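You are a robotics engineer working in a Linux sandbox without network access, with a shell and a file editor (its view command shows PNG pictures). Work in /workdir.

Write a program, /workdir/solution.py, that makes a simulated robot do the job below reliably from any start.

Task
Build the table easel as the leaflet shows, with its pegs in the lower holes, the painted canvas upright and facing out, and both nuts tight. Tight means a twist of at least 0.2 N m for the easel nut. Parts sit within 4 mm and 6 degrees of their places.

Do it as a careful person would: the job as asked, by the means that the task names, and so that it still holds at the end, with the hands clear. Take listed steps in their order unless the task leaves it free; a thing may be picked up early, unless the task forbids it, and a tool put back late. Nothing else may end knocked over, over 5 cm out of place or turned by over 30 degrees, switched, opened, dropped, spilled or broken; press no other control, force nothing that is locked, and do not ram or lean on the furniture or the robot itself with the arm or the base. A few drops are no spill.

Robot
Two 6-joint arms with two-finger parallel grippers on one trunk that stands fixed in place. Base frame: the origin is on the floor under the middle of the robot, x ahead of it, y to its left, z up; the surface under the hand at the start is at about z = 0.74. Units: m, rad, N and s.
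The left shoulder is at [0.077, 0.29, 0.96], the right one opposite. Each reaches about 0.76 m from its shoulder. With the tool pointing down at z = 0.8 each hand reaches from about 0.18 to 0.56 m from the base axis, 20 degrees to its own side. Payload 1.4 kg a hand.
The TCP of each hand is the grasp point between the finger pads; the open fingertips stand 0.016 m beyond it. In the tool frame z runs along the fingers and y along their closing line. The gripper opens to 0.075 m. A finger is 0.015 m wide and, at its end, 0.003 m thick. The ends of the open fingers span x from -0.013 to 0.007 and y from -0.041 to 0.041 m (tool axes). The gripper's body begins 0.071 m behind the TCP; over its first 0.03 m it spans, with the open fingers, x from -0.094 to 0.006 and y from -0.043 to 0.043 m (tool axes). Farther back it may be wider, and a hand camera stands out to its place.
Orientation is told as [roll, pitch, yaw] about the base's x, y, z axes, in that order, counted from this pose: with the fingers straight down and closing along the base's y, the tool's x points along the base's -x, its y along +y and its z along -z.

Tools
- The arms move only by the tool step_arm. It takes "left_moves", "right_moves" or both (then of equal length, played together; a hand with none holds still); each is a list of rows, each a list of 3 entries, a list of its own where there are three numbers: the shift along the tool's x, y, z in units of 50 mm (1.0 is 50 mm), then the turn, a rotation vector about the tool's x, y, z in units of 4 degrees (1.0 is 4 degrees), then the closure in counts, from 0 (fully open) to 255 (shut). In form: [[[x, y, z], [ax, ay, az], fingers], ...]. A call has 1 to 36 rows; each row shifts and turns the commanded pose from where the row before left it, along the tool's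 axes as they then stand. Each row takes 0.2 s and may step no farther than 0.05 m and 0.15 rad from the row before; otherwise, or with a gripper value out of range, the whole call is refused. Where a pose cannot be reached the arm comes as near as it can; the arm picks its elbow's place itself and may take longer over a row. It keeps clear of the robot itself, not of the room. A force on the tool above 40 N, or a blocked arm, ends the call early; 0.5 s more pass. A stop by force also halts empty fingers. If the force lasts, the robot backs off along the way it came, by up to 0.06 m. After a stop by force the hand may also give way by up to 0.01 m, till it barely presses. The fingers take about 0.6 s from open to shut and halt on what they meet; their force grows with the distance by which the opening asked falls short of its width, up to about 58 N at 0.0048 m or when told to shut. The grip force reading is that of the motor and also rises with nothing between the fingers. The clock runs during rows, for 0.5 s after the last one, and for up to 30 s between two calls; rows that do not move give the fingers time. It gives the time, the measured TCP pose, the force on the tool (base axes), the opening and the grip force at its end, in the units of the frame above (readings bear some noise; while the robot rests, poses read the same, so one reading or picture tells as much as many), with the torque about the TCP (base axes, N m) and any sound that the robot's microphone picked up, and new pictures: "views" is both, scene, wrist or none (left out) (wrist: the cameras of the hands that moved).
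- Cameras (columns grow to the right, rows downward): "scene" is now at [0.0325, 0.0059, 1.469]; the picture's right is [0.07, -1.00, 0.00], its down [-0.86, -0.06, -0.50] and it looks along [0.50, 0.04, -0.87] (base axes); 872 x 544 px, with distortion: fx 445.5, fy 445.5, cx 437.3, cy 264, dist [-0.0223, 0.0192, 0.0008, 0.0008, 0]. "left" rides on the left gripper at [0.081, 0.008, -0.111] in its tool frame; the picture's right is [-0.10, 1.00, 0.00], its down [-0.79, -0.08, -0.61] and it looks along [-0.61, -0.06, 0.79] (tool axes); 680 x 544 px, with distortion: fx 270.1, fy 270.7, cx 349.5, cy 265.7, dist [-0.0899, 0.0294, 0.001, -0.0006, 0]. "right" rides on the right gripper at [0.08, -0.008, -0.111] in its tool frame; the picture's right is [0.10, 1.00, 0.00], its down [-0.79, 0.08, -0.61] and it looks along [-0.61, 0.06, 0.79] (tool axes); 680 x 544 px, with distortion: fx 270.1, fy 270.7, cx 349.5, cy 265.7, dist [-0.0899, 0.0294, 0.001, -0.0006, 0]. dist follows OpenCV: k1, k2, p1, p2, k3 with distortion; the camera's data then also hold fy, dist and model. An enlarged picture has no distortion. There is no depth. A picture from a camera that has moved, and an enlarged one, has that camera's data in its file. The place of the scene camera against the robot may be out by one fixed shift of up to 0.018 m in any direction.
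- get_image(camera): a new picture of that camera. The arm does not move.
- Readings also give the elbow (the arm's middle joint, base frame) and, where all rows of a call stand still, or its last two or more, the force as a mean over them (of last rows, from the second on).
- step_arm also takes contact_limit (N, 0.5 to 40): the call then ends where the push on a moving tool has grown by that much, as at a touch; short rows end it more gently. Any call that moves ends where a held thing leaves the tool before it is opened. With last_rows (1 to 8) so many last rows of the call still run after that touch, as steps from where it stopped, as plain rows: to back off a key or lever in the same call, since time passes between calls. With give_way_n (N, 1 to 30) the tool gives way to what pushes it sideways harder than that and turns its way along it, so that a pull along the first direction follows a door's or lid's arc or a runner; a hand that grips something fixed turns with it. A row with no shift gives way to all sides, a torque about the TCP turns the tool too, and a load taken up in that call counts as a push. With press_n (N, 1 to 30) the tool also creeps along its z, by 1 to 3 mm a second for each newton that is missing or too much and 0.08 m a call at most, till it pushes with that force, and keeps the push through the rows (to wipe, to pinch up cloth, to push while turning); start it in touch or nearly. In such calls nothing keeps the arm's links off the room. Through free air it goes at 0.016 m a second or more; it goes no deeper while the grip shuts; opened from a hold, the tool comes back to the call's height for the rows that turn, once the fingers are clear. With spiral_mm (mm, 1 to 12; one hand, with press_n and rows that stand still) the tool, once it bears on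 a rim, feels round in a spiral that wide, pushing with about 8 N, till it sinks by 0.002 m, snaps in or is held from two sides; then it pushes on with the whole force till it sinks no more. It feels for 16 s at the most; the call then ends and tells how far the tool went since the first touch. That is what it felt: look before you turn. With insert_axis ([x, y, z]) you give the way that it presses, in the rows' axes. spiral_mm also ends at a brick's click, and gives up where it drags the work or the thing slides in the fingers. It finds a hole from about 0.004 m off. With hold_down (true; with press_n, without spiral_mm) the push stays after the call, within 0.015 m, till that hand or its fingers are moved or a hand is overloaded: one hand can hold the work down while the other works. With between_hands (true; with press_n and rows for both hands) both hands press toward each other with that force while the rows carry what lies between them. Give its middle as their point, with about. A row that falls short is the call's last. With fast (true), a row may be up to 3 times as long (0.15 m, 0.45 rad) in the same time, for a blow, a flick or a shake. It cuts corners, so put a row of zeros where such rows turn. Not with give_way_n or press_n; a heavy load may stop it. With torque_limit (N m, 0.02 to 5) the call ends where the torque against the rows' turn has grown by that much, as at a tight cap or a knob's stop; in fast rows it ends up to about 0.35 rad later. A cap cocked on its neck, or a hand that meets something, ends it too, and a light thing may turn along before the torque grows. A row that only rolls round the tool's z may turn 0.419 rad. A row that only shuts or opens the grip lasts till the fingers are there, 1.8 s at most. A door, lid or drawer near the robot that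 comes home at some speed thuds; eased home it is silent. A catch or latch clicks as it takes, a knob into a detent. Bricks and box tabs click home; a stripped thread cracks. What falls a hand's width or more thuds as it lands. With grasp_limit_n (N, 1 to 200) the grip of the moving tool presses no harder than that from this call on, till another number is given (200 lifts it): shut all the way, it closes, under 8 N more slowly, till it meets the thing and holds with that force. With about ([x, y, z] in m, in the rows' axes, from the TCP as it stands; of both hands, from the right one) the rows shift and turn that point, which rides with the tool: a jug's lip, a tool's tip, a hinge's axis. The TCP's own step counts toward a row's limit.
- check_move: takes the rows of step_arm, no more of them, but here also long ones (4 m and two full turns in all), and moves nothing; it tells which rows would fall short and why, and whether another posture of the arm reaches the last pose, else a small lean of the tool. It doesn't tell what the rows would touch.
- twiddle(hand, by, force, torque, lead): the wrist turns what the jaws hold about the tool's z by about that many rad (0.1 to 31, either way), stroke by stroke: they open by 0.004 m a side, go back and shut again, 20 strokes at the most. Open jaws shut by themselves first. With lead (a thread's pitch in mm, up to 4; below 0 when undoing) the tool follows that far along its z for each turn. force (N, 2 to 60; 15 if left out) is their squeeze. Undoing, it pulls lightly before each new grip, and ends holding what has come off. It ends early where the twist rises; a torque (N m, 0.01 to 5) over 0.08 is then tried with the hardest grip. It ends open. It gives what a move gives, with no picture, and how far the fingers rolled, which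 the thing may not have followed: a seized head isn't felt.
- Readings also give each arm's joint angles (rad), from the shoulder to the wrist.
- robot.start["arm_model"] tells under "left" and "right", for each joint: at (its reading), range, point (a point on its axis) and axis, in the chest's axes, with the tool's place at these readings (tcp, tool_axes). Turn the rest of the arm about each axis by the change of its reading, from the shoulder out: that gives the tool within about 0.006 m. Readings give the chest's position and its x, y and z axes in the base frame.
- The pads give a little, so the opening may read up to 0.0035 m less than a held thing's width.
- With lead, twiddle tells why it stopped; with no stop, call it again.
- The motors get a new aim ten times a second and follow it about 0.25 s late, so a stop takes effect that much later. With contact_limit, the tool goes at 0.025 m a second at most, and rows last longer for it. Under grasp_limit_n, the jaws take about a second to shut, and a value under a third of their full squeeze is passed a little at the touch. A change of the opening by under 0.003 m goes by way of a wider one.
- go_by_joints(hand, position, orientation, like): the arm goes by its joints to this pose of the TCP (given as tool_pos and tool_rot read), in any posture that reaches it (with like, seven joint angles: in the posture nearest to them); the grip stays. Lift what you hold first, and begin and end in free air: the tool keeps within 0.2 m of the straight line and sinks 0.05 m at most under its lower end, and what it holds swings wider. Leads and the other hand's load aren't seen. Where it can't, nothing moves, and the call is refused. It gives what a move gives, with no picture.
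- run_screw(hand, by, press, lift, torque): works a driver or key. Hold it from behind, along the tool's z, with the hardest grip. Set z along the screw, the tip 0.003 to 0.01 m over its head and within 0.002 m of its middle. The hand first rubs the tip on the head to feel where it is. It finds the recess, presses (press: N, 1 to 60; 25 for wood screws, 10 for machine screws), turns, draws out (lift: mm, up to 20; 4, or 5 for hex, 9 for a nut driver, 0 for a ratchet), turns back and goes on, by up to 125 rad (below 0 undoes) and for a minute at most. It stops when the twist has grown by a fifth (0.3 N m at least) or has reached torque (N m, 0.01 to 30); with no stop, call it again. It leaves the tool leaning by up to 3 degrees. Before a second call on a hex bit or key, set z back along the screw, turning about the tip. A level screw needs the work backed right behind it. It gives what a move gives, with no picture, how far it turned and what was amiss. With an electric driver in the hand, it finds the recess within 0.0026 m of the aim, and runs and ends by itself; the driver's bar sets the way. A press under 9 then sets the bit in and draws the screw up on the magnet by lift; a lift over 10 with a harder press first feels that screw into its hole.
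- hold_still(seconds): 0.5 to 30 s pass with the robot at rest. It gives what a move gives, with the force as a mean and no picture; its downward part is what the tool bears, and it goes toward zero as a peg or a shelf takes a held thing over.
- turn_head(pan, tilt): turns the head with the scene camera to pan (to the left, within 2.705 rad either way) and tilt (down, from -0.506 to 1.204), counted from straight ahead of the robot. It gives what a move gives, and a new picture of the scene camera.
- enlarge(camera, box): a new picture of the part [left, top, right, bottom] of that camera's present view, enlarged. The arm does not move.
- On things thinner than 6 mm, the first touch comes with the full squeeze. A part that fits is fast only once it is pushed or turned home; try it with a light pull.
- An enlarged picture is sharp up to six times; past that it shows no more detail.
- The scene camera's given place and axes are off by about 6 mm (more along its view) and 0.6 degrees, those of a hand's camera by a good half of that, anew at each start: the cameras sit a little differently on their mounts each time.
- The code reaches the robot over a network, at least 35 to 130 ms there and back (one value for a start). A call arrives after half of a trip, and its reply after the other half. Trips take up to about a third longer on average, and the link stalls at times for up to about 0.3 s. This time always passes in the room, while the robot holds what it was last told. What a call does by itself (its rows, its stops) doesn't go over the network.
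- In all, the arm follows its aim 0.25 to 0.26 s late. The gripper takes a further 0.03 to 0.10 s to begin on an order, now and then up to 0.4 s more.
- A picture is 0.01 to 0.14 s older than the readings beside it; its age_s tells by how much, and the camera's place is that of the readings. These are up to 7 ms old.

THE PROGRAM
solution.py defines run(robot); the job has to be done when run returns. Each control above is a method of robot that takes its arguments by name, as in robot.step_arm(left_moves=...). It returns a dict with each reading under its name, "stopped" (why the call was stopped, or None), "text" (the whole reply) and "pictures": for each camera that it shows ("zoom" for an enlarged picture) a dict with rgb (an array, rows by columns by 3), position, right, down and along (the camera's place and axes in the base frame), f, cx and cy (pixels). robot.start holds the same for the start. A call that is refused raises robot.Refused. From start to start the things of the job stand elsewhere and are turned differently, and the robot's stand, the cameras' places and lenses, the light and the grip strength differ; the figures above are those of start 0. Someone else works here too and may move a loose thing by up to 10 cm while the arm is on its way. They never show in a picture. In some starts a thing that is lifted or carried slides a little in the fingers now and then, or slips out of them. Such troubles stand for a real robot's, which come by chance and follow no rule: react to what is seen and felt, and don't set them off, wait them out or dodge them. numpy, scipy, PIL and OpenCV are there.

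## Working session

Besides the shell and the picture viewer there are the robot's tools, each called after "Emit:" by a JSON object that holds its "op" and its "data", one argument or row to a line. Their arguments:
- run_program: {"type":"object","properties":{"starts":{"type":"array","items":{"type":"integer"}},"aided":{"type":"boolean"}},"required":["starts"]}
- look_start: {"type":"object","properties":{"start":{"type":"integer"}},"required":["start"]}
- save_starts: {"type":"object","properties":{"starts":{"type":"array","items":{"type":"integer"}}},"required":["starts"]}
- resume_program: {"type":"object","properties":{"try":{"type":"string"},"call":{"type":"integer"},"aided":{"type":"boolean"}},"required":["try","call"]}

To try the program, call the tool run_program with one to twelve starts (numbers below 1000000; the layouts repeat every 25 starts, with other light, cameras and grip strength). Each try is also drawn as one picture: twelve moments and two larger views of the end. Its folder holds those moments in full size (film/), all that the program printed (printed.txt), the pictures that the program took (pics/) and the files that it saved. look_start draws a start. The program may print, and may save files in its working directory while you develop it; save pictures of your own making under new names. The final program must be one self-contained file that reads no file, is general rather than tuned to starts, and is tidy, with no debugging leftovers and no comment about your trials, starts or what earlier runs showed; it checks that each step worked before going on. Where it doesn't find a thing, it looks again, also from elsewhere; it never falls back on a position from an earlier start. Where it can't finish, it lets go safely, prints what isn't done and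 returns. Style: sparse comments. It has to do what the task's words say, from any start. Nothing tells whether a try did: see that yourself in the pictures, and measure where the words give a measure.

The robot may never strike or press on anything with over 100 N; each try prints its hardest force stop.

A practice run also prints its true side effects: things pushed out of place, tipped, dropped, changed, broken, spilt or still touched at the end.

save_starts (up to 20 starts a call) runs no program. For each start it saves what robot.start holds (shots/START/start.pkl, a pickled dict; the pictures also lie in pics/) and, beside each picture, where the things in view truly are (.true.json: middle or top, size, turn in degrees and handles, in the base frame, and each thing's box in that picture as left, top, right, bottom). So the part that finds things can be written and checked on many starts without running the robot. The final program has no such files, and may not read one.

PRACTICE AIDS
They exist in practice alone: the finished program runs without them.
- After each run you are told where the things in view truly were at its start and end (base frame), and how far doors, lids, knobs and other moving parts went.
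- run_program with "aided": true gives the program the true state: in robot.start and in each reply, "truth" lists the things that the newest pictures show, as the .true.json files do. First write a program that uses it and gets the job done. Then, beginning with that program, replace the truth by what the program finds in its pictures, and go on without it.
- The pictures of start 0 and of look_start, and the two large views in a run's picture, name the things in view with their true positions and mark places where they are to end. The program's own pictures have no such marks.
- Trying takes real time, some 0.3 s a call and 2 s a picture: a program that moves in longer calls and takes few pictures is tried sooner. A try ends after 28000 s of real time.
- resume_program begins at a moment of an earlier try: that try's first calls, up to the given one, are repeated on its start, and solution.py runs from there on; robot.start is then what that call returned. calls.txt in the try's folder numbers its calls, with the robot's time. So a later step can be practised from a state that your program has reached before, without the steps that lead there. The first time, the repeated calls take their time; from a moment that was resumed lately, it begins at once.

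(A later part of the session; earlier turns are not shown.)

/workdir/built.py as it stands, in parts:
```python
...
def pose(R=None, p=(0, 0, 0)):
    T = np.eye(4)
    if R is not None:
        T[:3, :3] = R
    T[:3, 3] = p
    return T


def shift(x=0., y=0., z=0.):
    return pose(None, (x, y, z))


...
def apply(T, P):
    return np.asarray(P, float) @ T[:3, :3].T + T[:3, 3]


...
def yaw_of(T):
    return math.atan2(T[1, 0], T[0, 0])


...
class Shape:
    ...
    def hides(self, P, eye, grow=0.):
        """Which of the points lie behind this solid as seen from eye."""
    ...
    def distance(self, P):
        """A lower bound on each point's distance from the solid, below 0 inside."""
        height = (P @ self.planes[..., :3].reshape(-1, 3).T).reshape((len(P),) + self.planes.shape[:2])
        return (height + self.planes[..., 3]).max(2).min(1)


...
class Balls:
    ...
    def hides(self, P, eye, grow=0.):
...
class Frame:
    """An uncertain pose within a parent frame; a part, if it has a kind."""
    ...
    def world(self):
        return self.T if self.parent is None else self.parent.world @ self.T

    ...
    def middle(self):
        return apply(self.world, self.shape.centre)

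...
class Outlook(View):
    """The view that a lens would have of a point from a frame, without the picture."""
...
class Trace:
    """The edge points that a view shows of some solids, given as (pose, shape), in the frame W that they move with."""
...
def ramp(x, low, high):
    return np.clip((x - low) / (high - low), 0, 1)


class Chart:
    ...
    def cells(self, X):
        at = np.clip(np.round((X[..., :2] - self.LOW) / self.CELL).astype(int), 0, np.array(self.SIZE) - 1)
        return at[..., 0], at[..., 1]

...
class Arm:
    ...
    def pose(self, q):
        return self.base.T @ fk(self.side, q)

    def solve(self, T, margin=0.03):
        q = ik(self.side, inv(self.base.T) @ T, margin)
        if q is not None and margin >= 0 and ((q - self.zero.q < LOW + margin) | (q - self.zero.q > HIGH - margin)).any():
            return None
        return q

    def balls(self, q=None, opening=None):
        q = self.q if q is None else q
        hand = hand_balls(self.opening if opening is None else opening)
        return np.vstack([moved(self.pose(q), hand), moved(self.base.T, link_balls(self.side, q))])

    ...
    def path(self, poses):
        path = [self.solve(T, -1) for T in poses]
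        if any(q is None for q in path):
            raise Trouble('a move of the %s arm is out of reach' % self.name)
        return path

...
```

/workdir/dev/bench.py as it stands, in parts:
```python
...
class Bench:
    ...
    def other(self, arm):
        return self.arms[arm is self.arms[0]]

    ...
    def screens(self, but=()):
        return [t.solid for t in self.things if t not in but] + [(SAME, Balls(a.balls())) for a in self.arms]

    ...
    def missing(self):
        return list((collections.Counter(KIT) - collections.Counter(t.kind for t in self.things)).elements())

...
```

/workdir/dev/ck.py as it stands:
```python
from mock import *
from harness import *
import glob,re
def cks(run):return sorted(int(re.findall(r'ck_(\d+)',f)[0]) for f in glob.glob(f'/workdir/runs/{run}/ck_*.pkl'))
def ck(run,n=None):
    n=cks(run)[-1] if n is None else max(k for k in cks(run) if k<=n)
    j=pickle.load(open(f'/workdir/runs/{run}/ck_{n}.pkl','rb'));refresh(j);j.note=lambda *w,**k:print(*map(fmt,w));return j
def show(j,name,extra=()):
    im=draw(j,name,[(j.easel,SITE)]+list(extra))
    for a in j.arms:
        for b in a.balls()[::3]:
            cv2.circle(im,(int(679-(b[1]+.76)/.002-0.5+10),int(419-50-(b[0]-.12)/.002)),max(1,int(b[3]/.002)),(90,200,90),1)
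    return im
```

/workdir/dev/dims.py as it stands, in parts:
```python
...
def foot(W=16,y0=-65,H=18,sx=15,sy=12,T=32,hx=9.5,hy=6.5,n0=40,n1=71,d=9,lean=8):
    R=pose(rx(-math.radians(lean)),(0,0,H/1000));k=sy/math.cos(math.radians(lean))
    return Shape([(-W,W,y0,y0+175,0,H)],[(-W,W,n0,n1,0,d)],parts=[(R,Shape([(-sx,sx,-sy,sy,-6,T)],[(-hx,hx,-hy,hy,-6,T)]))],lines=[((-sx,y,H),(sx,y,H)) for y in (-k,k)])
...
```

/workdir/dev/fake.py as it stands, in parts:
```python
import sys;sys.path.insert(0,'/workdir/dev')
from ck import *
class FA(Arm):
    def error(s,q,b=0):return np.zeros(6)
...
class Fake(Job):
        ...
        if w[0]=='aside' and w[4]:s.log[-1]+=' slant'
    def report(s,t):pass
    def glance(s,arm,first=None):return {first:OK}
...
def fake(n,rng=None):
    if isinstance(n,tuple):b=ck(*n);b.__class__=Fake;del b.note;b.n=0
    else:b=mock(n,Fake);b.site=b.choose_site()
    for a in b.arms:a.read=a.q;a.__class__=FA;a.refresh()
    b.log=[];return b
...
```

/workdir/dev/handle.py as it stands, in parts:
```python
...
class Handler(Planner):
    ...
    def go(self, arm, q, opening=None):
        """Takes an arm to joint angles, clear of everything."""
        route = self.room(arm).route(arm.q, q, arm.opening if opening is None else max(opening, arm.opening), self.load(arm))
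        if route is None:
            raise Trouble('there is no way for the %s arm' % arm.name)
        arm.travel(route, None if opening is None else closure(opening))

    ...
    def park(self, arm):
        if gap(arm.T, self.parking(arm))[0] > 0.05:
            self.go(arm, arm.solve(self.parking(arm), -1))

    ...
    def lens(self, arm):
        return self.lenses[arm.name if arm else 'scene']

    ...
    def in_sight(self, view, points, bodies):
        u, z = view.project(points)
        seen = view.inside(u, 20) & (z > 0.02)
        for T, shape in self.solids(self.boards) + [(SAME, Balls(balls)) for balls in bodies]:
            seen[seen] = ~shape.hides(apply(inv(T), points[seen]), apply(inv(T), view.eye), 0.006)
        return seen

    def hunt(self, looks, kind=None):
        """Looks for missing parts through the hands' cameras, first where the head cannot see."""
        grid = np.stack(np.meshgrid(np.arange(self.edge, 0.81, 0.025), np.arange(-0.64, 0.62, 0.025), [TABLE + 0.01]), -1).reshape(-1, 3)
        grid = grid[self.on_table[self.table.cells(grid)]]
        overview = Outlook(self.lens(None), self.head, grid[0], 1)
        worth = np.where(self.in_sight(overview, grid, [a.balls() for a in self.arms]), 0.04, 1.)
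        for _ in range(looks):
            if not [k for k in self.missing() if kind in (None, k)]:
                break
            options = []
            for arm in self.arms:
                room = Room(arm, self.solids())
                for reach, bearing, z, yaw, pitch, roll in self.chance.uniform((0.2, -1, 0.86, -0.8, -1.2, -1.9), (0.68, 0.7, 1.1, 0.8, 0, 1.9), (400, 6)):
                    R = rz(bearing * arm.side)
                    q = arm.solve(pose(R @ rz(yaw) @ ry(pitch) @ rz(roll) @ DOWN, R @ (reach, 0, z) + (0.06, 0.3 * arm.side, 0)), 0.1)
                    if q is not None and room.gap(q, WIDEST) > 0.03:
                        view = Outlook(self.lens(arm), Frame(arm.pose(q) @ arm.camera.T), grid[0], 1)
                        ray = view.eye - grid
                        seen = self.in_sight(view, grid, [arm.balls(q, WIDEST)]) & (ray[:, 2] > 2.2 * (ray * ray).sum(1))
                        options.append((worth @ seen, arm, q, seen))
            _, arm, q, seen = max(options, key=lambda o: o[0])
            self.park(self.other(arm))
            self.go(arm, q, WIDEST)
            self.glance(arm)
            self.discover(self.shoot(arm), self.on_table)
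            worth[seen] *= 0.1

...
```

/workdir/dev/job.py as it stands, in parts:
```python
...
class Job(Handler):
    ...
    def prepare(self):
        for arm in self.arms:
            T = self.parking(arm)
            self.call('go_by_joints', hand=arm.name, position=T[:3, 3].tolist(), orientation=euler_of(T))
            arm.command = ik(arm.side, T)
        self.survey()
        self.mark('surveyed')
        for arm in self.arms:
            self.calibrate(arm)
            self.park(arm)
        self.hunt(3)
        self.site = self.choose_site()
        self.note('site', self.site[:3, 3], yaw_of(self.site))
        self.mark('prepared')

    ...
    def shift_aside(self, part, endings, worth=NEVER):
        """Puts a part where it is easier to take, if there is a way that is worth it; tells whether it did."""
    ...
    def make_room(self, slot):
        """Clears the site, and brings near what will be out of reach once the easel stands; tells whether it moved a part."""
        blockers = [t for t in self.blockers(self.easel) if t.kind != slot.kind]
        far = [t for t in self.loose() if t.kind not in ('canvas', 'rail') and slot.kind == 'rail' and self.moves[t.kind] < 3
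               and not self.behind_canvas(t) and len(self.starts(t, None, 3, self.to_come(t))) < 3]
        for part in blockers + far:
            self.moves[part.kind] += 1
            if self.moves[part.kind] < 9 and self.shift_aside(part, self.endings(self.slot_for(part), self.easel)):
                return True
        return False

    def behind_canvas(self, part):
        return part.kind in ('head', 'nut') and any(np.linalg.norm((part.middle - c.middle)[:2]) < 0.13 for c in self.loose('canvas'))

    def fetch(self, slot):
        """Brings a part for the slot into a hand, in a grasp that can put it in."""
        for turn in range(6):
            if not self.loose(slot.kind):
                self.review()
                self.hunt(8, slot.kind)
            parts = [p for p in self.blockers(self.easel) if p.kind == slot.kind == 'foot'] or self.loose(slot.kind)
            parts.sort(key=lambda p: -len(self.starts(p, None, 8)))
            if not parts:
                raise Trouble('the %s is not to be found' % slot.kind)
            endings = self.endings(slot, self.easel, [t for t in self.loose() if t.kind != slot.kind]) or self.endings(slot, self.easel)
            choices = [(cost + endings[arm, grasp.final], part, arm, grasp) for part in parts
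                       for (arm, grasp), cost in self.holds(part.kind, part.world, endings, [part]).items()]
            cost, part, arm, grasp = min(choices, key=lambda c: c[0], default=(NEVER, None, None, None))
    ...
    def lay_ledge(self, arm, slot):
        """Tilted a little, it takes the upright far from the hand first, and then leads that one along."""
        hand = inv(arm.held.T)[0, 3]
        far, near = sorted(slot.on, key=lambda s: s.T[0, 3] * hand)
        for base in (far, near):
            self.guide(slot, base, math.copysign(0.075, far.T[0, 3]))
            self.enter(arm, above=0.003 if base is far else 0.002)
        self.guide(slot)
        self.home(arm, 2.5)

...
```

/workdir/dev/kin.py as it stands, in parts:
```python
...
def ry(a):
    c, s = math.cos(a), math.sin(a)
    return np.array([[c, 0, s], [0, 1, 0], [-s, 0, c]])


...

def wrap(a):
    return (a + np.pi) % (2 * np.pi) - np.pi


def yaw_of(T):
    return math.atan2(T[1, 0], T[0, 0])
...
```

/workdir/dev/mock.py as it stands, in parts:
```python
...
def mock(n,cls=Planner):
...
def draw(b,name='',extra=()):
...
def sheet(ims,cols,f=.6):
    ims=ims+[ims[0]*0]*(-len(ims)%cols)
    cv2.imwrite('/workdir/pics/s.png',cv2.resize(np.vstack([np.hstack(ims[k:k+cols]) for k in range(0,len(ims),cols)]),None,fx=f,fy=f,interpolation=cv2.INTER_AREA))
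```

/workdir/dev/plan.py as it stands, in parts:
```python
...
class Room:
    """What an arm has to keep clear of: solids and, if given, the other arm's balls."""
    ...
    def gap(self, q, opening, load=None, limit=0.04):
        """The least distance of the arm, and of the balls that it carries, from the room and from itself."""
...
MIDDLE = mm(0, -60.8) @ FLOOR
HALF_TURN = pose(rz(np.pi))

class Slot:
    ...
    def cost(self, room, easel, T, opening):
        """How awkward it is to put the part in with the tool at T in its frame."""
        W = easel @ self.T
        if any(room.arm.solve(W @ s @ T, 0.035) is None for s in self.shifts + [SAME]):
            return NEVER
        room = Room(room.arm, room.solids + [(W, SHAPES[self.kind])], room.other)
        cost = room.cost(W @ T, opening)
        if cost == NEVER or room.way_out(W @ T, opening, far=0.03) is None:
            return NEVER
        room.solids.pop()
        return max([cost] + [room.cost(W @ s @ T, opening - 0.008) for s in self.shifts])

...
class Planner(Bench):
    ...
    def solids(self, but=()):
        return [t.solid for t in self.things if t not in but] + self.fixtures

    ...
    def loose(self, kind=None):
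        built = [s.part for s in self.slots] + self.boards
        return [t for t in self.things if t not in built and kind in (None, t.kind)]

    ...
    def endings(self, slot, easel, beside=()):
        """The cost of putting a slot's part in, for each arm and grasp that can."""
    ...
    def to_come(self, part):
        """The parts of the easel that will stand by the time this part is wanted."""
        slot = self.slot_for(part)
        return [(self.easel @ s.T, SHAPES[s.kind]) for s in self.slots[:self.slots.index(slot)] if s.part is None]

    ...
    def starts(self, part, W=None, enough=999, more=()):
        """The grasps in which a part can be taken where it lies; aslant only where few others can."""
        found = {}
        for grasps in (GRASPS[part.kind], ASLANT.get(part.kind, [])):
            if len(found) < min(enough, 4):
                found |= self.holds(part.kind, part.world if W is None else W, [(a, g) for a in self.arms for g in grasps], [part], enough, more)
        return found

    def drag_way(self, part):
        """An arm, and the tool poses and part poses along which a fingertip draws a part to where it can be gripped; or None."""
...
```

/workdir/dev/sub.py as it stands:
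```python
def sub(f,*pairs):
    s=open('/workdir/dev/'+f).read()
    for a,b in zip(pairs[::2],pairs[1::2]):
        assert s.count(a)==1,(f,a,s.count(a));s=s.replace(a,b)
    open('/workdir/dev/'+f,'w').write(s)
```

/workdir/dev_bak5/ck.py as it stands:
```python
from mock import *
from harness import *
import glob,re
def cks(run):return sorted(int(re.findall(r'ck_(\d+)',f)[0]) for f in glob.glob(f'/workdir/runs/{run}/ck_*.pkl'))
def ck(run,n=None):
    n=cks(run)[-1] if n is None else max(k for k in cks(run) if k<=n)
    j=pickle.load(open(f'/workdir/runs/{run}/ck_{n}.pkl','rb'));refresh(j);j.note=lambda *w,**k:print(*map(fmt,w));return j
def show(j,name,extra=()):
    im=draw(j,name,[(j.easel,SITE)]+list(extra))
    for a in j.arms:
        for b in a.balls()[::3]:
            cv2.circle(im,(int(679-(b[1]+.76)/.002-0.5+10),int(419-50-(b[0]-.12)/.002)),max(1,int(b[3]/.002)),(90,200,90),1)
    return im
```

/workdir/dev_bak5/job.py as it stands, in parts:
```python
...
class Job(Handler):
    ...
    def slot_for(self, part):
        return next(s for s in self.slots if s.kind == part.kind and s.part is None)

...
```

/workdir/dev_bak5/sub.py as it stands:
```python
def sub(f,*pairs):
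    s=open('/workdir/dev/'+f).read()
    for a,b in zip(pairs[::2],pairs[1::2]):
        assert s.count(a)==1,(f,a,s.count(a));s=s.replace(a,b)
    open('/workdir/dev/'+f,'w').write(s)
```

View /workdir/pics/s.png

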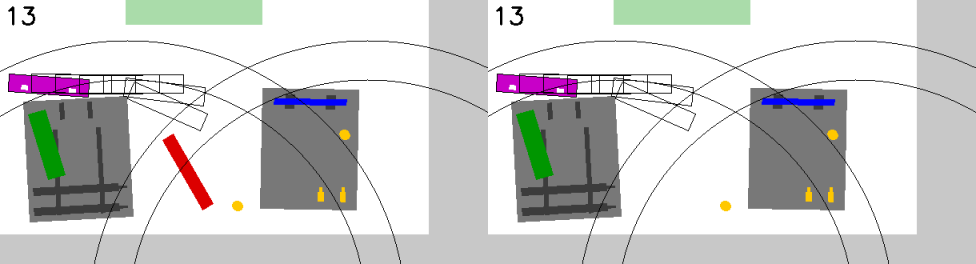

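```bash
cd /workdir/dev; export OMP_NUM_THREADS=1 OPENBLAS_NUM_THREADS=1
cat > /tmp/e3.py <<'EOF'
import sys;sys.path.insert(0,'/workdir/dev')
from sub import sub
sub('job.py',"""        far = [t for t in self.loose() if t.kind not in ('canvas', 'rail') and slot.kind == 'rail' and self.moves[t.kind] < 3
               and not self.behind_canvas(t) and len(self.starts(t, None, 3, self.to_come(t))) < 3]
        for part in blockers + far:
            self.moves[part.kind] += 1
            if self.moves[part.kind] < 9 and self.shift_aside(part, self.endings(self.slot_for(part), self.easel)):
                return True
""","""        far = [t for t in self.loose() if t.kind not in ('canvas', slot.kind) and self.moves[t.kind] < 3
               and not self.behind_canvas(t) and len(self.starts(t, None, 3, self.to_come(t))) < 3]
        for part in blockers + far:
            if self.moves[part.kind] < 7 and self.shift_aside(part, self.endings(self.slot_for(part), self.easel)):
                self.moves[part.kind] += 1
                return True
""","self.hunt(3)","self.hunt(('rail', 'foot', 'ledge'), 3)","self.hunt(8, slot.kind)","self.hunt([slot.kind])")
sub('handle.py','''    def hunt(self, looks, kind=None):
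        """Looks for missing parts through the hands' cameras, first where the head cannot see."""''','''    def hunt(self, kinds, spare=0):
        """Looks for missing parts through the hands' cameras, first where the head cannot see; spare looks go to any kind."""''',
"""        for _ in range(looks):
            if not [k for k in self.missing() if kind in (None, k)]:""","""        for look in range(9):
            if not [kind for kind in self.missing() if kind in kinds or look < spare]:""")
EOF
python /tmp/e3.py; grep -v "seen\|shove\|settle\|peck\|feel\|width\| take" ../runs/036_start9/log.txt | cut -c1-220 | head -60; ls ../runs/036_start9/*.pkl; timeout 200 python fake.py "[13]" & timeout 200 python fake.py "[('036_start9',211)]"; wait
```

```text
9 5s found [('rail', array([ 0.3919, -0.1001,  0.7495])), ('head', array([0.6484, 0.1227, 0.7534])), ('ledge', array([0.508 , 0.1633, 0.7639])), ('foot', array([ 0.5559, -0.2174,  0.7697])), ('nut', array([ 0.4633, -0.15
9 5s MARK surveyed 00:04:47 cpu 8 rss 224
36 76s found [] missing ['foot']
42 93s found [] missing ['foot']
45 98s found [] missing ['foot']
45 98s site [ 0.46 -0.09  0.74] 2.793
45 98s MARK prepared 00:06:57 cpu 16 rss 225
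45 98s aside nut right [ 0.435 -0.295  0.746] 0
65 136s down [-0.7 0.3 0.5|0.1 0.4 -0.0]
69 139s MARK aside 00:07:58 cpu 18 rss 225
69 139s fetch rail right 0.1902 38 [-0.003  0.     0.02 ] [ 0.  0. -1.]
73 145s TROUBLE a part is not where it was
73 145s MARK trouble 00:08:08 cpu 19 rss 225
73 145s MARK recovered 00:08:08 cpu 19 rss 225
82 155s found [('rail', array([ 0.4616, -0.0711,  0.7496]))] missing ['foot']
82 155s fetch rail right 0.2282 31 [-0.007   0.      0.0205] [ 0.2588  0.     -0.9659]
93 176s MARK holds rail 00:09:00 cpu 24 rss 273
101 185s down [-0.3 -0.2 0.3|-0.2 -0.0 0.0]
105 188s MARK done rail 00:09:24 cpu 25 rss 273
105 188s aside foot right [ 0.5461 -0.3323  0.746 ] 2.88
121 213s down [-0.3 -0.2 0.3|0.0 0.1 0.0]
125 216s MARK aside 00:10:16 cpu 27 rss 273
125 216s fetch foot right 0.4366 8 [0.     0.037  0.0205] [ 0.     -0.2588 -0.9659]
136 234s MARK holds foot 00:10:42 cpu 28 rss 273
140 239s vantage 0.691 0.691 0
140 239s MARK over foot 00:10:54 cpu 29 rss 273
168 264s placed [-1.1 -0.1 0.3|0.2 0.2 -0.3]
168 264s MARK done foot 00:11:47 cpu 31 rss 273
177 276s found [] missing ['foot']
182 290s found [] missing ['foot']
189 309s found [] missing ['foot']
195 328s found [] missing ['foot']
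199 335s found [] missing ['foot']
207 361s found [] missing ['foot']
211 368s found [('foot', array([ 0.7003, -0.3373,  0.7652]))] missing []
211 368s TROUBLE the foot is out of reach
211 368s MARK trouble 00:14:07 cpu 50 rss 273
212 368s relocate True [ 0.4611 -0.0899  0.7399] 2.793
212 368s MARK recovered 00:14:10 cpu 50 rss 273
212 368s TROUBLE the foot is out of reach
212 368s MARK trouble 00:14:11 cpu 51 rss 273
213 368s relocate True [ 0.4611 -0.0899  0.7399] 2.793
213 368s MARK recovered 00:14:14 cpu 51 rss 273
213 368s TROUBLE the foot is out of reach
213 368s MARK trouble 00:14:16 cpu 53 rss 273
214 368s relocate True [ 0.4611 -0.0899  0.7399] 2.793
214 368s MARK recovered 00:14:18 cpu 53 rss 273
214 368s TROUBLE the foot is out of reach
214 368s MARK trouble 00:14:20 cpu 54 rss 273
215 368s relocate True [ 0.4611 -0.0899  0.7399] 2.793
215 368s MARK recovered 00:14:22 cpu 54 rss 273
215 368s TROUBLE the foot is out of reach
215 368s MARK trouble 00:14:24 cpu 56 rss 273
216 368s relocate True [ 0.4611 -0.0899  0.7399] 2.793
216 368s MARK recovered 00:14:26 cpu 56 rss 273
216 368s TROUBLE the foot is out of reach
216 368s MARK trouble 00:14:28 cpu 57 rss 273
217 368s relocate True [ 0.4611 -0.0899  0.7399] 2.793
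217 368s MARK recovered 00:14:31 cpu 57 rss 273
217 368s TROUBLE the foot is out of reach
../runs/036_start9/ck_105.pkl
../runs/036_start9/ck_125.pkl
../runs/036_start9/ck_136.pkl
../runs/036_start9/ck_140.pkl
../runs/036_start9/ck_168.pkl
../runs/036_start9/ck_211.pkl
../runs/036_start9/ck_212.pkl
../runs/036_start9/ck_213.pkl
../runs/036_start9/ck_214.pkl
../runs/036_start9/ck_215.pkl
../runs/036_start9/ck_216.pkl
../runs/036_start9/ck_217.pkl
../runs/036_start9/ck_45.pkl
../runs/036_start9/ck_69.pkl
../runs/036_start9/ck_73.pkl
../runs/036_start9/ck_9.pkl
../runs/036_start9/ck_93.pkl
('036_start9', 211) FAIL no grasp was found for the foot 11s 0.46 -0.09 160 TROUBLE no grasp was found for the foot*7
13 OK 48s 0.43 0.15 30 as foot R 2.678|as foot R 3.116|drag ledge L 20|as ledge L 3.853|fetch canvas L 3.133|as head L 3.438|span 2.5|as nut R 3.306|span 3.3
```

```bash
cd /workdir/dev; export OMP_NUM_THREADS=1 OPENBLAS_NUM_THREADS=1
cat > /tmp/c4.py <<'EOF'
import sys;sys.path.insert(0,'/workdir/dev')
from fake import *
import plan
ims=[]
for n in (9,('036_start9',211)):
  b=fake(n);p=max(b.loose('foot'),key=lambda t:t.middle[0]);print(p.world[:3,3],math.degrees(yaw_of(p.world)),p.world[:3,2],b.loose('canvas')[0].world[:3,3])
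  if n!=9:
    for s in b.slots[:2]:b.things.remove(s.part);s.part=None
  old=trailed;pts=[p.middle]
  def tr(W,shape,spot,step):pts.append(apply(W,spot));return old(W,shape,spot,step)
  plan.trailed=tr
  t=time.time();r=b.drag_way(p);print(r and len(r[2]),time.time()-t,len(pts)//24)
  P=np.unique(np.round(pts,2),axis=0);print(P.min(0),P.max(0),len(P))
  im=draw(b,9,[(W,p.shape) for W in r[2][::3]] if r else [(shift(*x),SHAPES['peg']) for x in P[::2]]);ims.append(im)
sheet(ims,2,.8)
EOF
python /tmp/c4.py; grep -n "pic\|found" ../runs/036_start9/all.txt | awk '$2>=76' | grep -A1 -B1 found | cut -c1-100 | head -50; ls ../runs/036_start9/pics | head -80 | tr '\n' ' '
```

```text
[ 0.702  -0.3015  0.74  ] -180.0 [0. 0. 1.] [ 0.648  -0.345   0.7455]
17 1.5445623397827148 62
[ 0.56 -0.32  0.76] [ 0.72 -0.01  0.77] 163
[ 0.7011 -0.3141  0.7389] -177.18482495974982 [-0.0756  0.0116  0.9971] [ 0.6416 -0.3496  0.7466]
16 2.173563241958618 93
[ 0.54 -0.34  0.76] [ 0.73 -0.01  0.77] 235
77:35 76s   pic 8 nut OK n50 q0.99 c4.4 [-1.5 0.7 -0.1|0.2 -0.1 0.1]
78:36 76s found [] missing ['foot']
79:41 93s   pic 9 upright board OK n173 q0.94 c1.9 [2.8 2.3 -0.4|-0.2 -0.2 0.1]
--
88:41 93s   pic 9 nut OK n23 q0.90 c0.4 [-0.6 2.5 0.2|-0.1 0.0 0.0]
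89:42 93s found [] missing ['foot']
90:44 98s   pic 10 upright board OK n337 q0.95 c0.8 [0.7 0.7 0.1|-0.0 -0.3 0.2]
--
94:44 98s   pic 10 head OK n58 q0.87 c0.3 [0.1 -0.4 -0.2|0.1 0.0 0.0]
95:45 98s found [] missing ['foot']
000_left.json 000_left.png 000_right.json 000_right.png 000_scene.json 000_scene.png 003_scene.json 003_scene.png 004_zoom.json 004_zoom.png 005_zoom.json 005_zoom.png 006_zoom.json 006_zoom.png 007_zoom.json 007_zoom.png 008_zoom.json 008_zoom.png 009_zoom.json 009_zoom.png 013_left.json 013_left.png 017_left.json 017_left.png 021_left.json 021_left.png 029_right.json 029_right.png 033_right.json 033_right.png 037_right.json 037_right.png 044_right.json 044_right.png 045_right.json 045_right.png 052_left.json 052_left.png 053_left.json 053_left.png 056_left.json 056_left.png 057_left.json 057_left.png 066_right.json 066_right.png 067_zoom.json 067_zoom.png 074_zoom.json 074_zoom.png 078_zoom.json 078_zoom.png 079_right.json 079_right.png 086_right.json 086_right.png 089_right.json 089_right.png 090_zoom.json 090_zoom.png 095_zoom.json 095_zoom.png 096_zoom.json 096_zoom.png 097_zoom.json 097_zoom.png 098_zoom.json 098_zoom.png 099_zoom.json 099_zoom.png 100_zoom.json 100_zoom.png 105_right.json 105_right.png 106_zoom.json 106_zoom.png 113_zoom.json 113_zoom.png 116_zoom.json 116_zoom.png 
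```

View /workdir/pics/s.png

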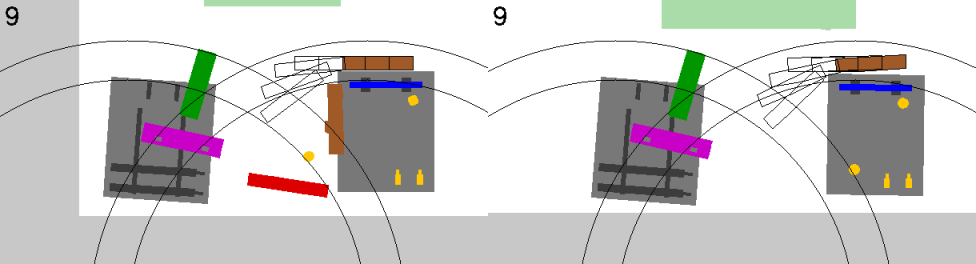

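```bash
cd /workdir/runs/036_start9; python - <<'EOF'
import cv2,numpy as np,glob,re
fs=sorted(glob.glob('pics/*.png'))
fs=[f for f in fs if 'zoom' not in f]
sel=[f for f in fs if int(f[5:8]) in (45,53,57)]+[f for i,f in enumerate(fs) if int(f[5:8])>215 and i and int(f[5:8])==int(fs[i-1][5:8])+1]
print(sel)
ims=[cv2.resize(cv2.imread(f),(408,326)) for f in sel]+[cv2.resize(cv2.imread('pics/003_scene.png')[100:400,450:825],(408,326))]
ims+=[ims[0]*0]*(-len(ims)%4)
cv2.imwrite('/workdir/pics/s.png',np.vstack([np.hstack(ims[k:k+4]) for k in range(0,len(ims),4)]))
EOF
```

```text
['pics/045_right.png', 'pics/053_left.png', 'pics/057_left.png', 'pics/218_left.png', 'pics/225_right.png', 'pics/229_right.png', 'pics/238_left.png', 'pics/243_left.png']
```

View /workdir/pics/s.png

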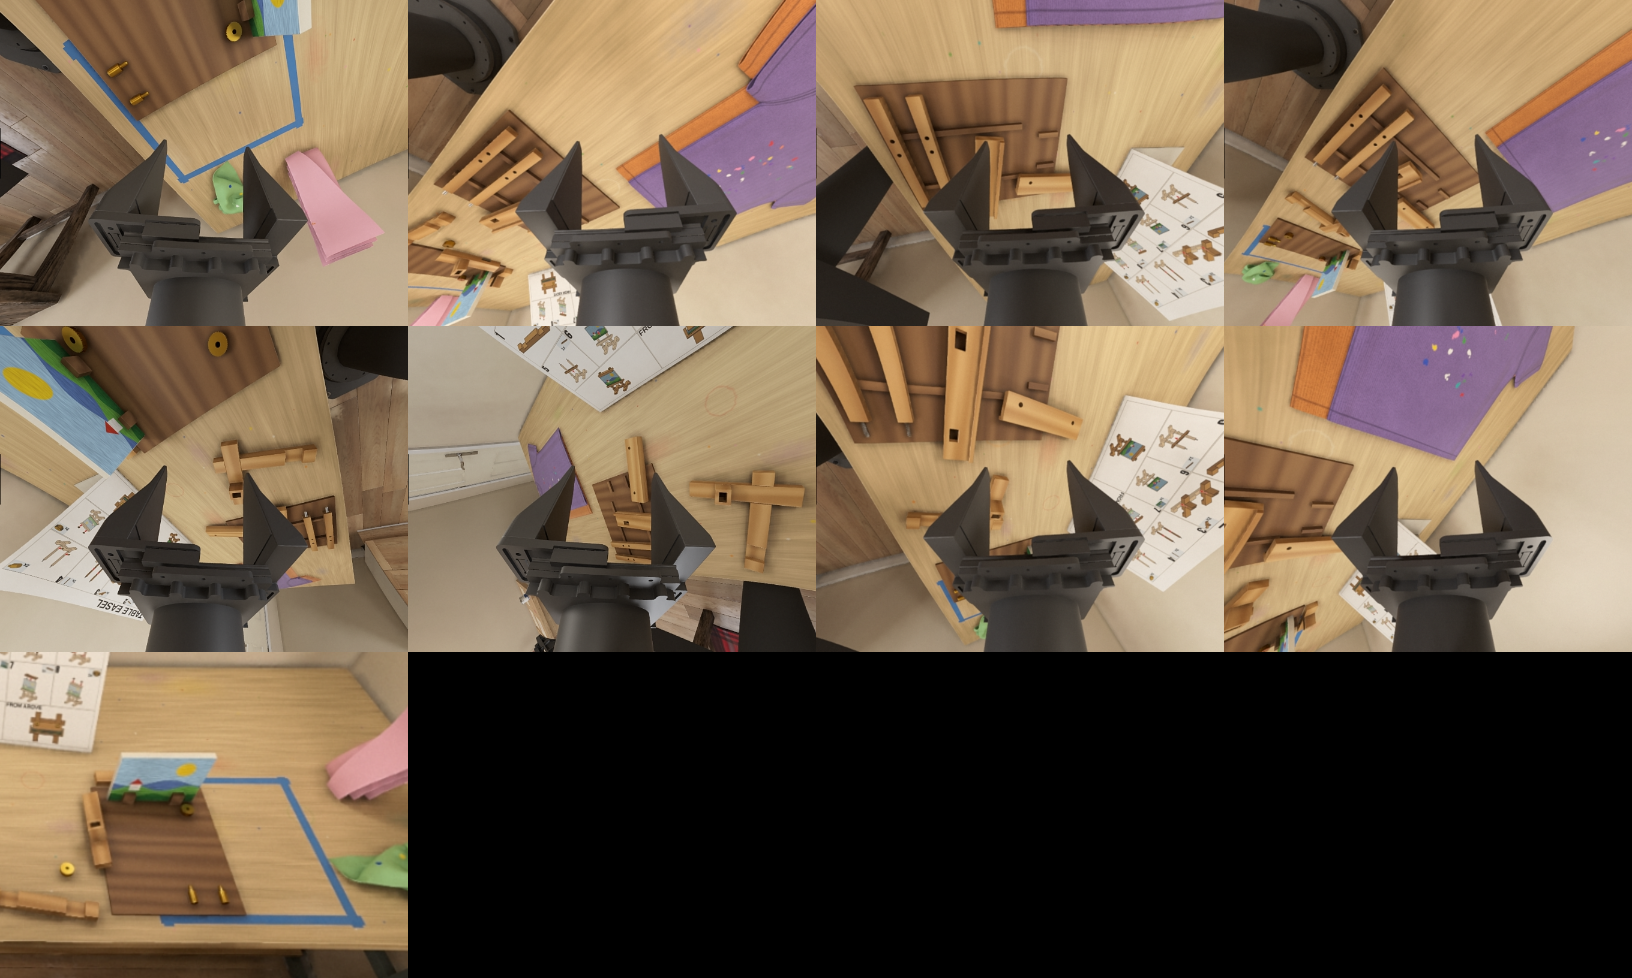

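```bash
cd /workdir/dev; export OMP_NUM_THREADS=1 OPENBLAS_NUM_THREADS=1
cat > /tmp/c5.py <<'EOF'
import sys;sys.path.insert(0,'/workdir/dev')
from fake import *
eye=np.array([.0325,.0059,1.469]);D=[]
for n in range(25):
    b=mock(n);c=b.loose('canvas')[0];s=''
    for t in b.loose():
        if t.kind in('canvas','upright','peg'):continue
        P=apply(t.world,SKIN[t.kind][:,:3]);h=c.shape.hides(apply(inv(c.world),P),apply(inv(c.world),eye)).mean()
        if h>.1:s+=' %s %.2f %s'%(t.kind,h,np.round(t.middle,2))
        mid=(b.boards[0].world[:3,3]+b.boards[1].world[:3,3])/2
        D.append(np.r_[t.middle-mid,min(bb.shape.distance(apply(inv(bb.world),t.middle[None]))[0] for bb in b.boards),t.middle[1]-b.boards[0].world[1,3],t.middle[1]-b.boards[1].world[1,3]])
    if s or b.missing():print(n,s,b.missing())
D=np.array(D);print(np.percentile(D,[0,2,10,50,90,98,100],axis=0).round(3))
EOF
python /tmp/c5.py; grep -H "missing \['" ../runs/036*/log.txt | sed 's/found.*missing//' | awk -F: '!s[$1]++'
```

```text
2  nut 1.00 [ 0.68 -0.23  0.75] []
9  foot 0.81 [ 0.7  -0.32  0.77] []
10  rail 0.28 [ 0.77 -0.13  0.75] []
11  ['nut']
14  nut 1.00 [ 0.66 -0.18  0.75] []
20  ['nut']
22  ['nut']
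24  nut 0.32 [ 0.68 -0.23  0.75] []
[[-0.188 -0.498  0.007  0.004 -0.78  -0.222]
 [-0.174 -0.481  0.007  0.006 -0.767 -0.197]
 [-0.096 -0.4    0.007  0.008 -0.678 -0.123]
 [ 0.015 -0.041  0.013  0.046 -0.322  0.24 ]
 [ 0.166  0.284  0.031  0.136  0.     0.568]
 [ 0.203  0.368  0.032  0.151  0.078  0.655]
 [ 0.232  0.389  0.032  0.167  0.111  0.671]]
../runs/036_start1/log.txt:9 4s  ['ledge']
../runs/036_start11/log.txt:9 4s  ['nut']
../runs/036_start2/log.txt:9 4s  ['nut']
../runs/036_start9/log.txt:9 5s  ['foot']
```

```bash
cd /workdir/dev; export OMP_NUM_THREADS=1 OPENBLAS_NUM_THREADS=1
cat > /tmp/e4.py <<'EOF'
import sys;sys.path.insert(0,'/workdir/dev')
from sub import sub
sub('handle.py',"""        grid = grid[self.on_table[self.table.cells(grid)]]
""","""        apart = np.min([b.shape.distance(apply(inv(b.world), grid)) for b in self.boards], 0)
        grid, apart = (a[self.on_table[self.table.cells(grid)] & (apart < 0.22)] for a in (grid, apart)) 
""".replace("grid, apart = (a[self.on_table[self.table.cells(grid)] & (apart < 0.22)] for a in (grid, apart)) ","likely = self.on_table[self.table.cells(grid)] * ramp(apart, 0.24, 0.06)\n        grid, likely = grid[likely > 0], likely[likely > 0]"),
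"worth = np.where(self.in_sight(overview, grid, [a.balls() for a in self.arms]), 0.04, 1.)","worth = likely * np.where(self.in_sight(overview, grid, [a.balls() for a in self.arms]), 0.015, 1.)",
"(ray[:, 2] > 2.2 * (ray * ray).sum(1))","(ray[:, 2] > 1.6 * (ray * ray).sum(1))",
"worth[seen] *= 0.1","worth[seen] *= 0.25",
"(0.68, 0.7, 1.1, 0.8, 0, 1.9), (400, 6))","(0.72, 0.7, 1.1, 0.8, 0, 1.9), (700, 6))")
EOF
python /tmp/e4.py
cat > /tmp/c6.py <<'EOF'
import sys;sys.path.insert(0,'/workdir/dev')
from fake import *
b0=ck('036_start9',211);foot=max(b0.loose('foot'),key=lambda t:t.middle[0])
for seed in range(3):
    b=fake(('036_start9',45));b.chance=np.random.default_rng(seed);t0=time.time()
    def shoot(arm):
        v=Outlook(b.lens(arm),Frame(arm.camera.world),foot.middle,1)
        tr=Trace(v,foot.world,[foot.solid],b.screens(),8.)
        P=apply(foot.world,np.array([(0,y,.019) for y in np.linspace(-.06,.11,20)]))
        print('  ',arm.name,v.eye,len(tr),b.in_sight(v,P,[arm.balls()]).mean())
    b.shoot=shoot;b.discover=lambda *a:0
    Job.hunt(b,['foot'],3);print(time.time()-t0)
EOF
python /tmp/c6.py
```

```text
   right [ 0.418  -0.4799  1.1174] 0 0.0
   left [0.4425 0.4691 1.0653] 0 0.0
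   right [ 0.4593 -0.1635  1.0942] 0 0.0
   left [0.4972 0.3751 1.1136] 0 0.0
   right [ 0.5015 -0.139   1.0223] 28 0.2
   right [ 0.472  -0.6147  1.0413] 17 0.15
   left [0.5499 0.1942 1.1484] 45 0.6
   right [ 0.5816 -0.2779  1.1255] 99 1.0
   right [ 0.2807 -0.1238  1.0783] 0 0.0
26.01728391647339
   right [ 0.3388 -0.204   1.0785] 11 0.05
   left [0.4646 0.2587 1.2044] 0 0.0
   right [ 0.5334 -0.5627  1.1577] 17 0.2
   left [0.5509 0.1571 1.0464] 0 0.0
   right [ 0.5361 -0.1402  1.0631] 48 0.25
   left [0.5765 0.4234 1.0608] 0 0.0
   right [ 0.3811 -0.5836  1.0939] 9 0.05
   right [ 0.5209 -0.1282  1.1444] 0 0.0
   left [0.4976 0.3017 1.1514] 0 0.0
25.68506121635437
   right [ 0.5189 -0.5458  1.1023] 34 0.1
   left [0.479  0.4185 0.9993] 0 0.0
   right [ 0.3455 -0.0911  1.1126] 15 0.15
   left [0.4958 0.2579 1.052 ] 0 0.0
   right [ 0.5288 -0.08    1.0473] 34 0.35
   right [ 0.4933 -0.4878  0.9651] 0 0.0
   left [0.3984 0.4421 1.1197] 0 0.0
   left [0.5195 0.1988 1.1195] 49 0.95
   right [ 0.5308 -0.4484  1.1225] 35 0.0
25.29367709159851
```

```bash
cd /workdir/dev; export OMP_NUM_THREADS=1 OPENBLAS_NUM_THREADS=1
python - <<'EOF'
s=open('handle.py').read()
a=s.index("            options = []\n            for arm in self.arms:\n                room = Room(arm, self.solids())\n                for reach")
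b=s.index("            self.park(self.other(arm))\n            self.go(arm, q, WIDEST)")
s=s[:a]+"            _, arm, q, seen = max((self.lookout(arm, grid, worth) for arm in self.arms), key=lambda o: o[0])\n"+s[b:]
s=s.replace("    def hunt(self, kinds",'''    def lookout(self, arm, grid, worth):
        """Seeks the joint angles from which a hand's camera sees most of what is worth seeing: its worth, the arm, they and the points."""
        room, best = Room(arm, self.solids()), (0, arm, arm.q, worth < 0)
        for k in range(420):
            q = self.chance.uniform((-0.9, 0, -1.2, -1.1, -0.8, -1.9), (0.9, 1, 0.2, 0.1, 0.8, 1.9))
            q[3] -= q[1] + q[2]
            q = q if k < 220 else best[2] + self.chance.normal(0, 0.13, 6)
            if arm.solve(arm.pose(q), 0.08) is not None and q[2] > -1.3:
                view = Outlook(self.lens(arm), Frame(arm.pose(q) @ arm.camera.T), grid[0], 1)
                ray = view.eye - grid
                seen = self.in_sight(view, grid, [arm.balls(q, WIDEST)]) & (ray[:, 2] > 1.6 * (ray * ray).sum(1))
                if worth @ seen > best[0] and room.gap(q, WIDEST) > 0.03:
                    best = worth @ seen, arm, q, seen
        return best

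    def hunt(self, kinds''').replace("worth[seen] *= 0.25","worth[seen] *= 0.15")
open('handle.py','w').write(s)
EOF
sed -i 's/range(3):/range(2):/' /tmp/c6.py; python /tmp/c6.py
```

```text
   right [ 0.5153 -0.3793  1.1762] 41 0.0
   left [0.5342 0.1639 1.2037] 0 0.0
   left [0.5341 0.3922 1.1609] 7 0.0
   right [ 0.5782 -0.4572  1.1511] 74 1.0
   right [ 0.492  -0.0662  1.0572] 27 0.0
   left [0.4528 0.285  1.1879] 48 0.75
   right [ 0.3903 -0.4627  1.1879] 0 0.0
   left [0.5029 0.0561 1.136 ] 65 0.55
   left [0.5441 0.3756 1.1364] 11 0.0
16.39297890663147
   right [ 0.5733 -0.3949  1.1959] 67 1.0
   left [0.5054 0.2239 1.12  ] 0 0.0
   left [ 0.4637 -0.0192  1.1789] 43 0.35
   left [0.5409 0.3157 1.1285] 0 0.0
   right [ 0.49   -0.1107  1.0676] 14 0.05
   right [ 0.5467 -0.43    1.1161] 10 0.0
   left [0.5367 0.1967 1.175 ] 0 0.0
   right [ 0.5672 -0.186   1.1321] 77 0.75
   left [0.5201 0.3742 1.113 ] 34 0.3
15.558407306671143
```

```bash
cd /workdir/dev; export OMP_NUM_THREADS=1 OPENBLAS_NUM_THREADS=1
sed -i 's/for look in range(9):/for look in range(12):/' handle.py
python - <<'EOF'
from sub import sub
sub('fake.py',"    def report(s,t):pass","    def report(s,t):s.log.append('<'+' '.join('%s:%d'%(f.name,f.lineno) for f in traceback.extract_tb(t.__traceback__)[2:])+'>')","from ck import *","from ck import *\nimport traceback")
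EOF
timeout 200 python fake.py "[24,22]" & timeout 200 python fake.py "[7,11]"; wait
```

```text
24 OK 42s 0.43 0.04 20 as head R 4.1|as foot R 2.448|as ledge L 3.61|<lay_ledge:347 enter:258 line:226 steps:217 path:222>|TROUBLE a move of the R arm is out of reach|<lay_ledge:347 enter:258 line:226 steps:217 path:222>|TROUBLE a move of the R arm is out of reach|span 2.1|as nut R 3.922|span 3.2
7 OK 52s 0.43 0.04 15 as foot R 2.345|as foot R 4.06|drag head R 9|as head R 4.923|as ledge L 3.611|<lay_ledge:347 enter:258 line:226 steps:217 path:222>|TROUBLE a move of the R arm is out of reach|<lay_ledge:347 enter:258 line:226 steps:217 path:222>|TROUBLE a move of the R arm is out of reach|as nut R 4.348|span 2.1|as nut R 3.465|span 3.3
22 FAIL the nut is not to be found 40s 0.43 -0.01 15 as foot R 2.379|as head R 3.243|as ledge L 7.814|as ledge R 3.709|as nut R 4.463|span 1.9|<fetch:87>|TROUBLE the nut is not to be found|<fetch:87>|TROUBLE the nut is not to be found|<fetch:87>|TROUBLE the nut is not to be found|<fetch:87>|TROUBLE the nut is not to be found|<fetch:87>|TROUBLE the nut is not to be found|<fetch:87>|TROUBLE the nut is not to be found|<fetch:87>|TROUBLE the nut is not to be found
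11 FAIL the nut is not to be found 35s 0.50 0.11 25 as foot L 3.316|as nut L 4.929|as ledge L 3.945|fetch meeting R 8.041|as head L 7.405|as head R 3.183|as nut R 4.197|span 2.1|<fetch:87>|TROUBLE the nut is not to be found|<fetch:87>|TROUBLE the nut is not to be found|<fetch:87>|TROUBLE the nut is not to be found|<fetch:87>|TROUBLE the nut is not to be found|<fetch:87>|TROUBLE the nut is not to be found|<fetch:87>|TROUBLE the nut is not to be found|<fetch:87>|TROUBLE the nut is not to be found
```

```bash
cd /workdir/dev; export OMP_NUM_THREADS=1 OPENBLAS_NUM_THREADS=1
python - <<'EOF'
from sub import sub
sub('plan.py',"""        if any(room.arm.solve(W @ s @ T, 0.035) is None for s in self.shifts + [SAME]):
""","""        far = -math.copysign(0.06, T[0, 3])
        tilted = [shift(far, 0, self.mouth + 0.004) @ pose(ry(math.copysign(TILT, far))) @ shift(-far)] * (len(self.on) == 2)
        if any(room.arm.solve(W @ s @ T, 0.035) is None for s in self.shifts + tilted + [SAME]):
""","HALF_TURN = ","TILT = 0.075\nHALF_TURN = ")
sub('job.py',"math.copysign(0.075, far.T[0, 3])","math.copysign(TILT, far.T[0, 3])")
sub('kin.py',"""def wrap(a):
    return (a + np.pi) % (2 * np.pi) - np.pi


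""","")
EOF
timeout 200 python fake.py "[24]" & timeout 200 python fake.py "[7]"; wait; grep -n "wrap" *.py | head; for s in 0 1 2 3 4 6 7 8 10 11; do echo == $s; grep "TROUBLE\|STOPPED\|MARK done" ../runs/036_start$s/log.txt | sed 's/ [0-9:]* cpu.*//;s/MARK done //' | awk '{$1="";printf "%s;",$0}' | cut -c1-900; echo; done
```

```text
24 OK 37s 0.43 0.04 20 as head R 4.148|as foot R 2.448|as ledge L 3.61|span 2.1|as nut R 3.922|span 3.2
7 OK 47s 0.43 0.04 15 as foot R 2.345|as foot R 4.06|drag head R 9|as head R 5.465|as ledge L 3.611|as nut R 4.358|span 2.3|as nut R 3.465|span 3.3
== 0
 107s rail; 143s foot; 205s foot; 264s upright; 315s upright; 401s peg; 479s peg; 479s TROUBLE the ledge is out of reach; 498s TROUBLE the ledge is out of reach; 498s TROUBLE the ledge is out of reach; 498s TROUBLE the ledge is out of reach; 498s TROUBLE the ledge is out of reach; 498s TROUBLE the ledge is out of reach; 498s TROUBLE the ledge is out of reach;

== 1
 199s rail; 306s foot; 451s foot; 507s upright; 560s upright; 684s peg; 764s peg; 909s ledge; 978s canvas; 1050s head; 1298s TROUBLE the fingers missed the nut; 1314s TROUBLE a move of the right arm is out of reach; 1314s TROUBLE a move of the right arm is out of reach; 1314s TROUBLE a move of the right arm is out of reach; 1314s TROUBLE a move of the right arm is out of reach; 1314s TROUBLE a move of the right arm is out of reach; 1314s TROUBLE a move of the right arm is out of reach;

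== 2
 186s TROUBLE a part is not where it was; 211s TROUBLE a part is not where it was; 237s TROUBLE a part is not where it was; 262s TROUBLE a part is not where it was; 288s TROUBLE a part is not where it was; 313s TROUBLE a part is not where it was; 339s TROUBLE a part is not where it was;

== 3

== 4
 142s rail; 228s foot; 297s foot; 297s TROUBLE there is no way for the right arm; 375s upright; 422s upright; 538s peg; 647s peg; 779s ledge; 854s canvas; 880s TROUBLE the head lies otherwise than it seemed; 1088s TROUBLE no grasp was found for the head; 1162s TROUBLE there is no way for the left arm; 1170s TROUBLE a move of the left arm is out of reach; 1173s TROUBLE there is no way for the left arm; 1181s TROUBLE a move of the left arm is out of reach; 1184s TROUBLE there is no way for the left arm;

== 6
 175s rail; 216s foot; 303s foot; 303s TROUBLE the upright is out of reach; 320s TROUBLE the upright is out of reach; 320s TROUBLE the upright is out of reach; 320s TROUBLE the upright is out of reach; 320s TROUBLE the upright is out of reach; 320s TROUBLE the upright is out of reach; 320s TROUBLE the upright is out of reach;

== 7
 195s TROUBLE the foot lies otherwise than it seemed; 412s TROUBLE the foot lies otherwise than it seemed;

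== 8
 201s rail; 321s foot; 417s foot; 473s upright; 538s upright; 621s peg; 696s peg; 785s ledge; 785s TROUBLE there is no way for the left arm; 802s TROUBLE there is no way for the left arm; 802s TROUBLE there is no way for the left arm; 802s TROUBLE there is no way for the left arm; 802s TROUBLE there is no way for the left arm; 802s TROUBLE there is no way for the left arm; 802s TROUBLE there is no way for the left arm;

== 10
 95s STOPPED step_arm stopped in row 8 (left hand): the held thing left the tool; the commanded pose is now the measured one; 95s TROUBLE the ledge slipped out of the fingers; 244s TROUBLE a part is not where it was; 275s TROUBLE the ledge lies otherwise than it seemed; 364s TROUBLE the rail is out of reach; 364s TROUBLE the rail is out of reach; 364s TROUBLE the rail is out of reach; 364s TROUBLE the rail is out of reach;

== 11
 120s TROUBLE a part is not where it was; 275s rail; 317s foot; 382s foot; 454s upright; 467s TROUBLE there is no way for the left arm; 535s upright; 627s TROUBLE the peg does not go home; 676s TROUBLE the peg and its place are not both to be seen; 695s TROUBLE there is no place to put the peg down; 746s TROUBLE the peg does not go home; 765s TROUBLE there is no place to put the peg down; 827s peg; 845s TROUBLE a part is not where it was; 926s peg; 1129s TROUBLE no grasp was found for the ledge; 1176s TROUBLE a part is not where it was; 1372s TROUBLE no grasp was found for the ledge; 1576s TROUBLE no grasp was found for the ledge; 1656s ledge;
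```

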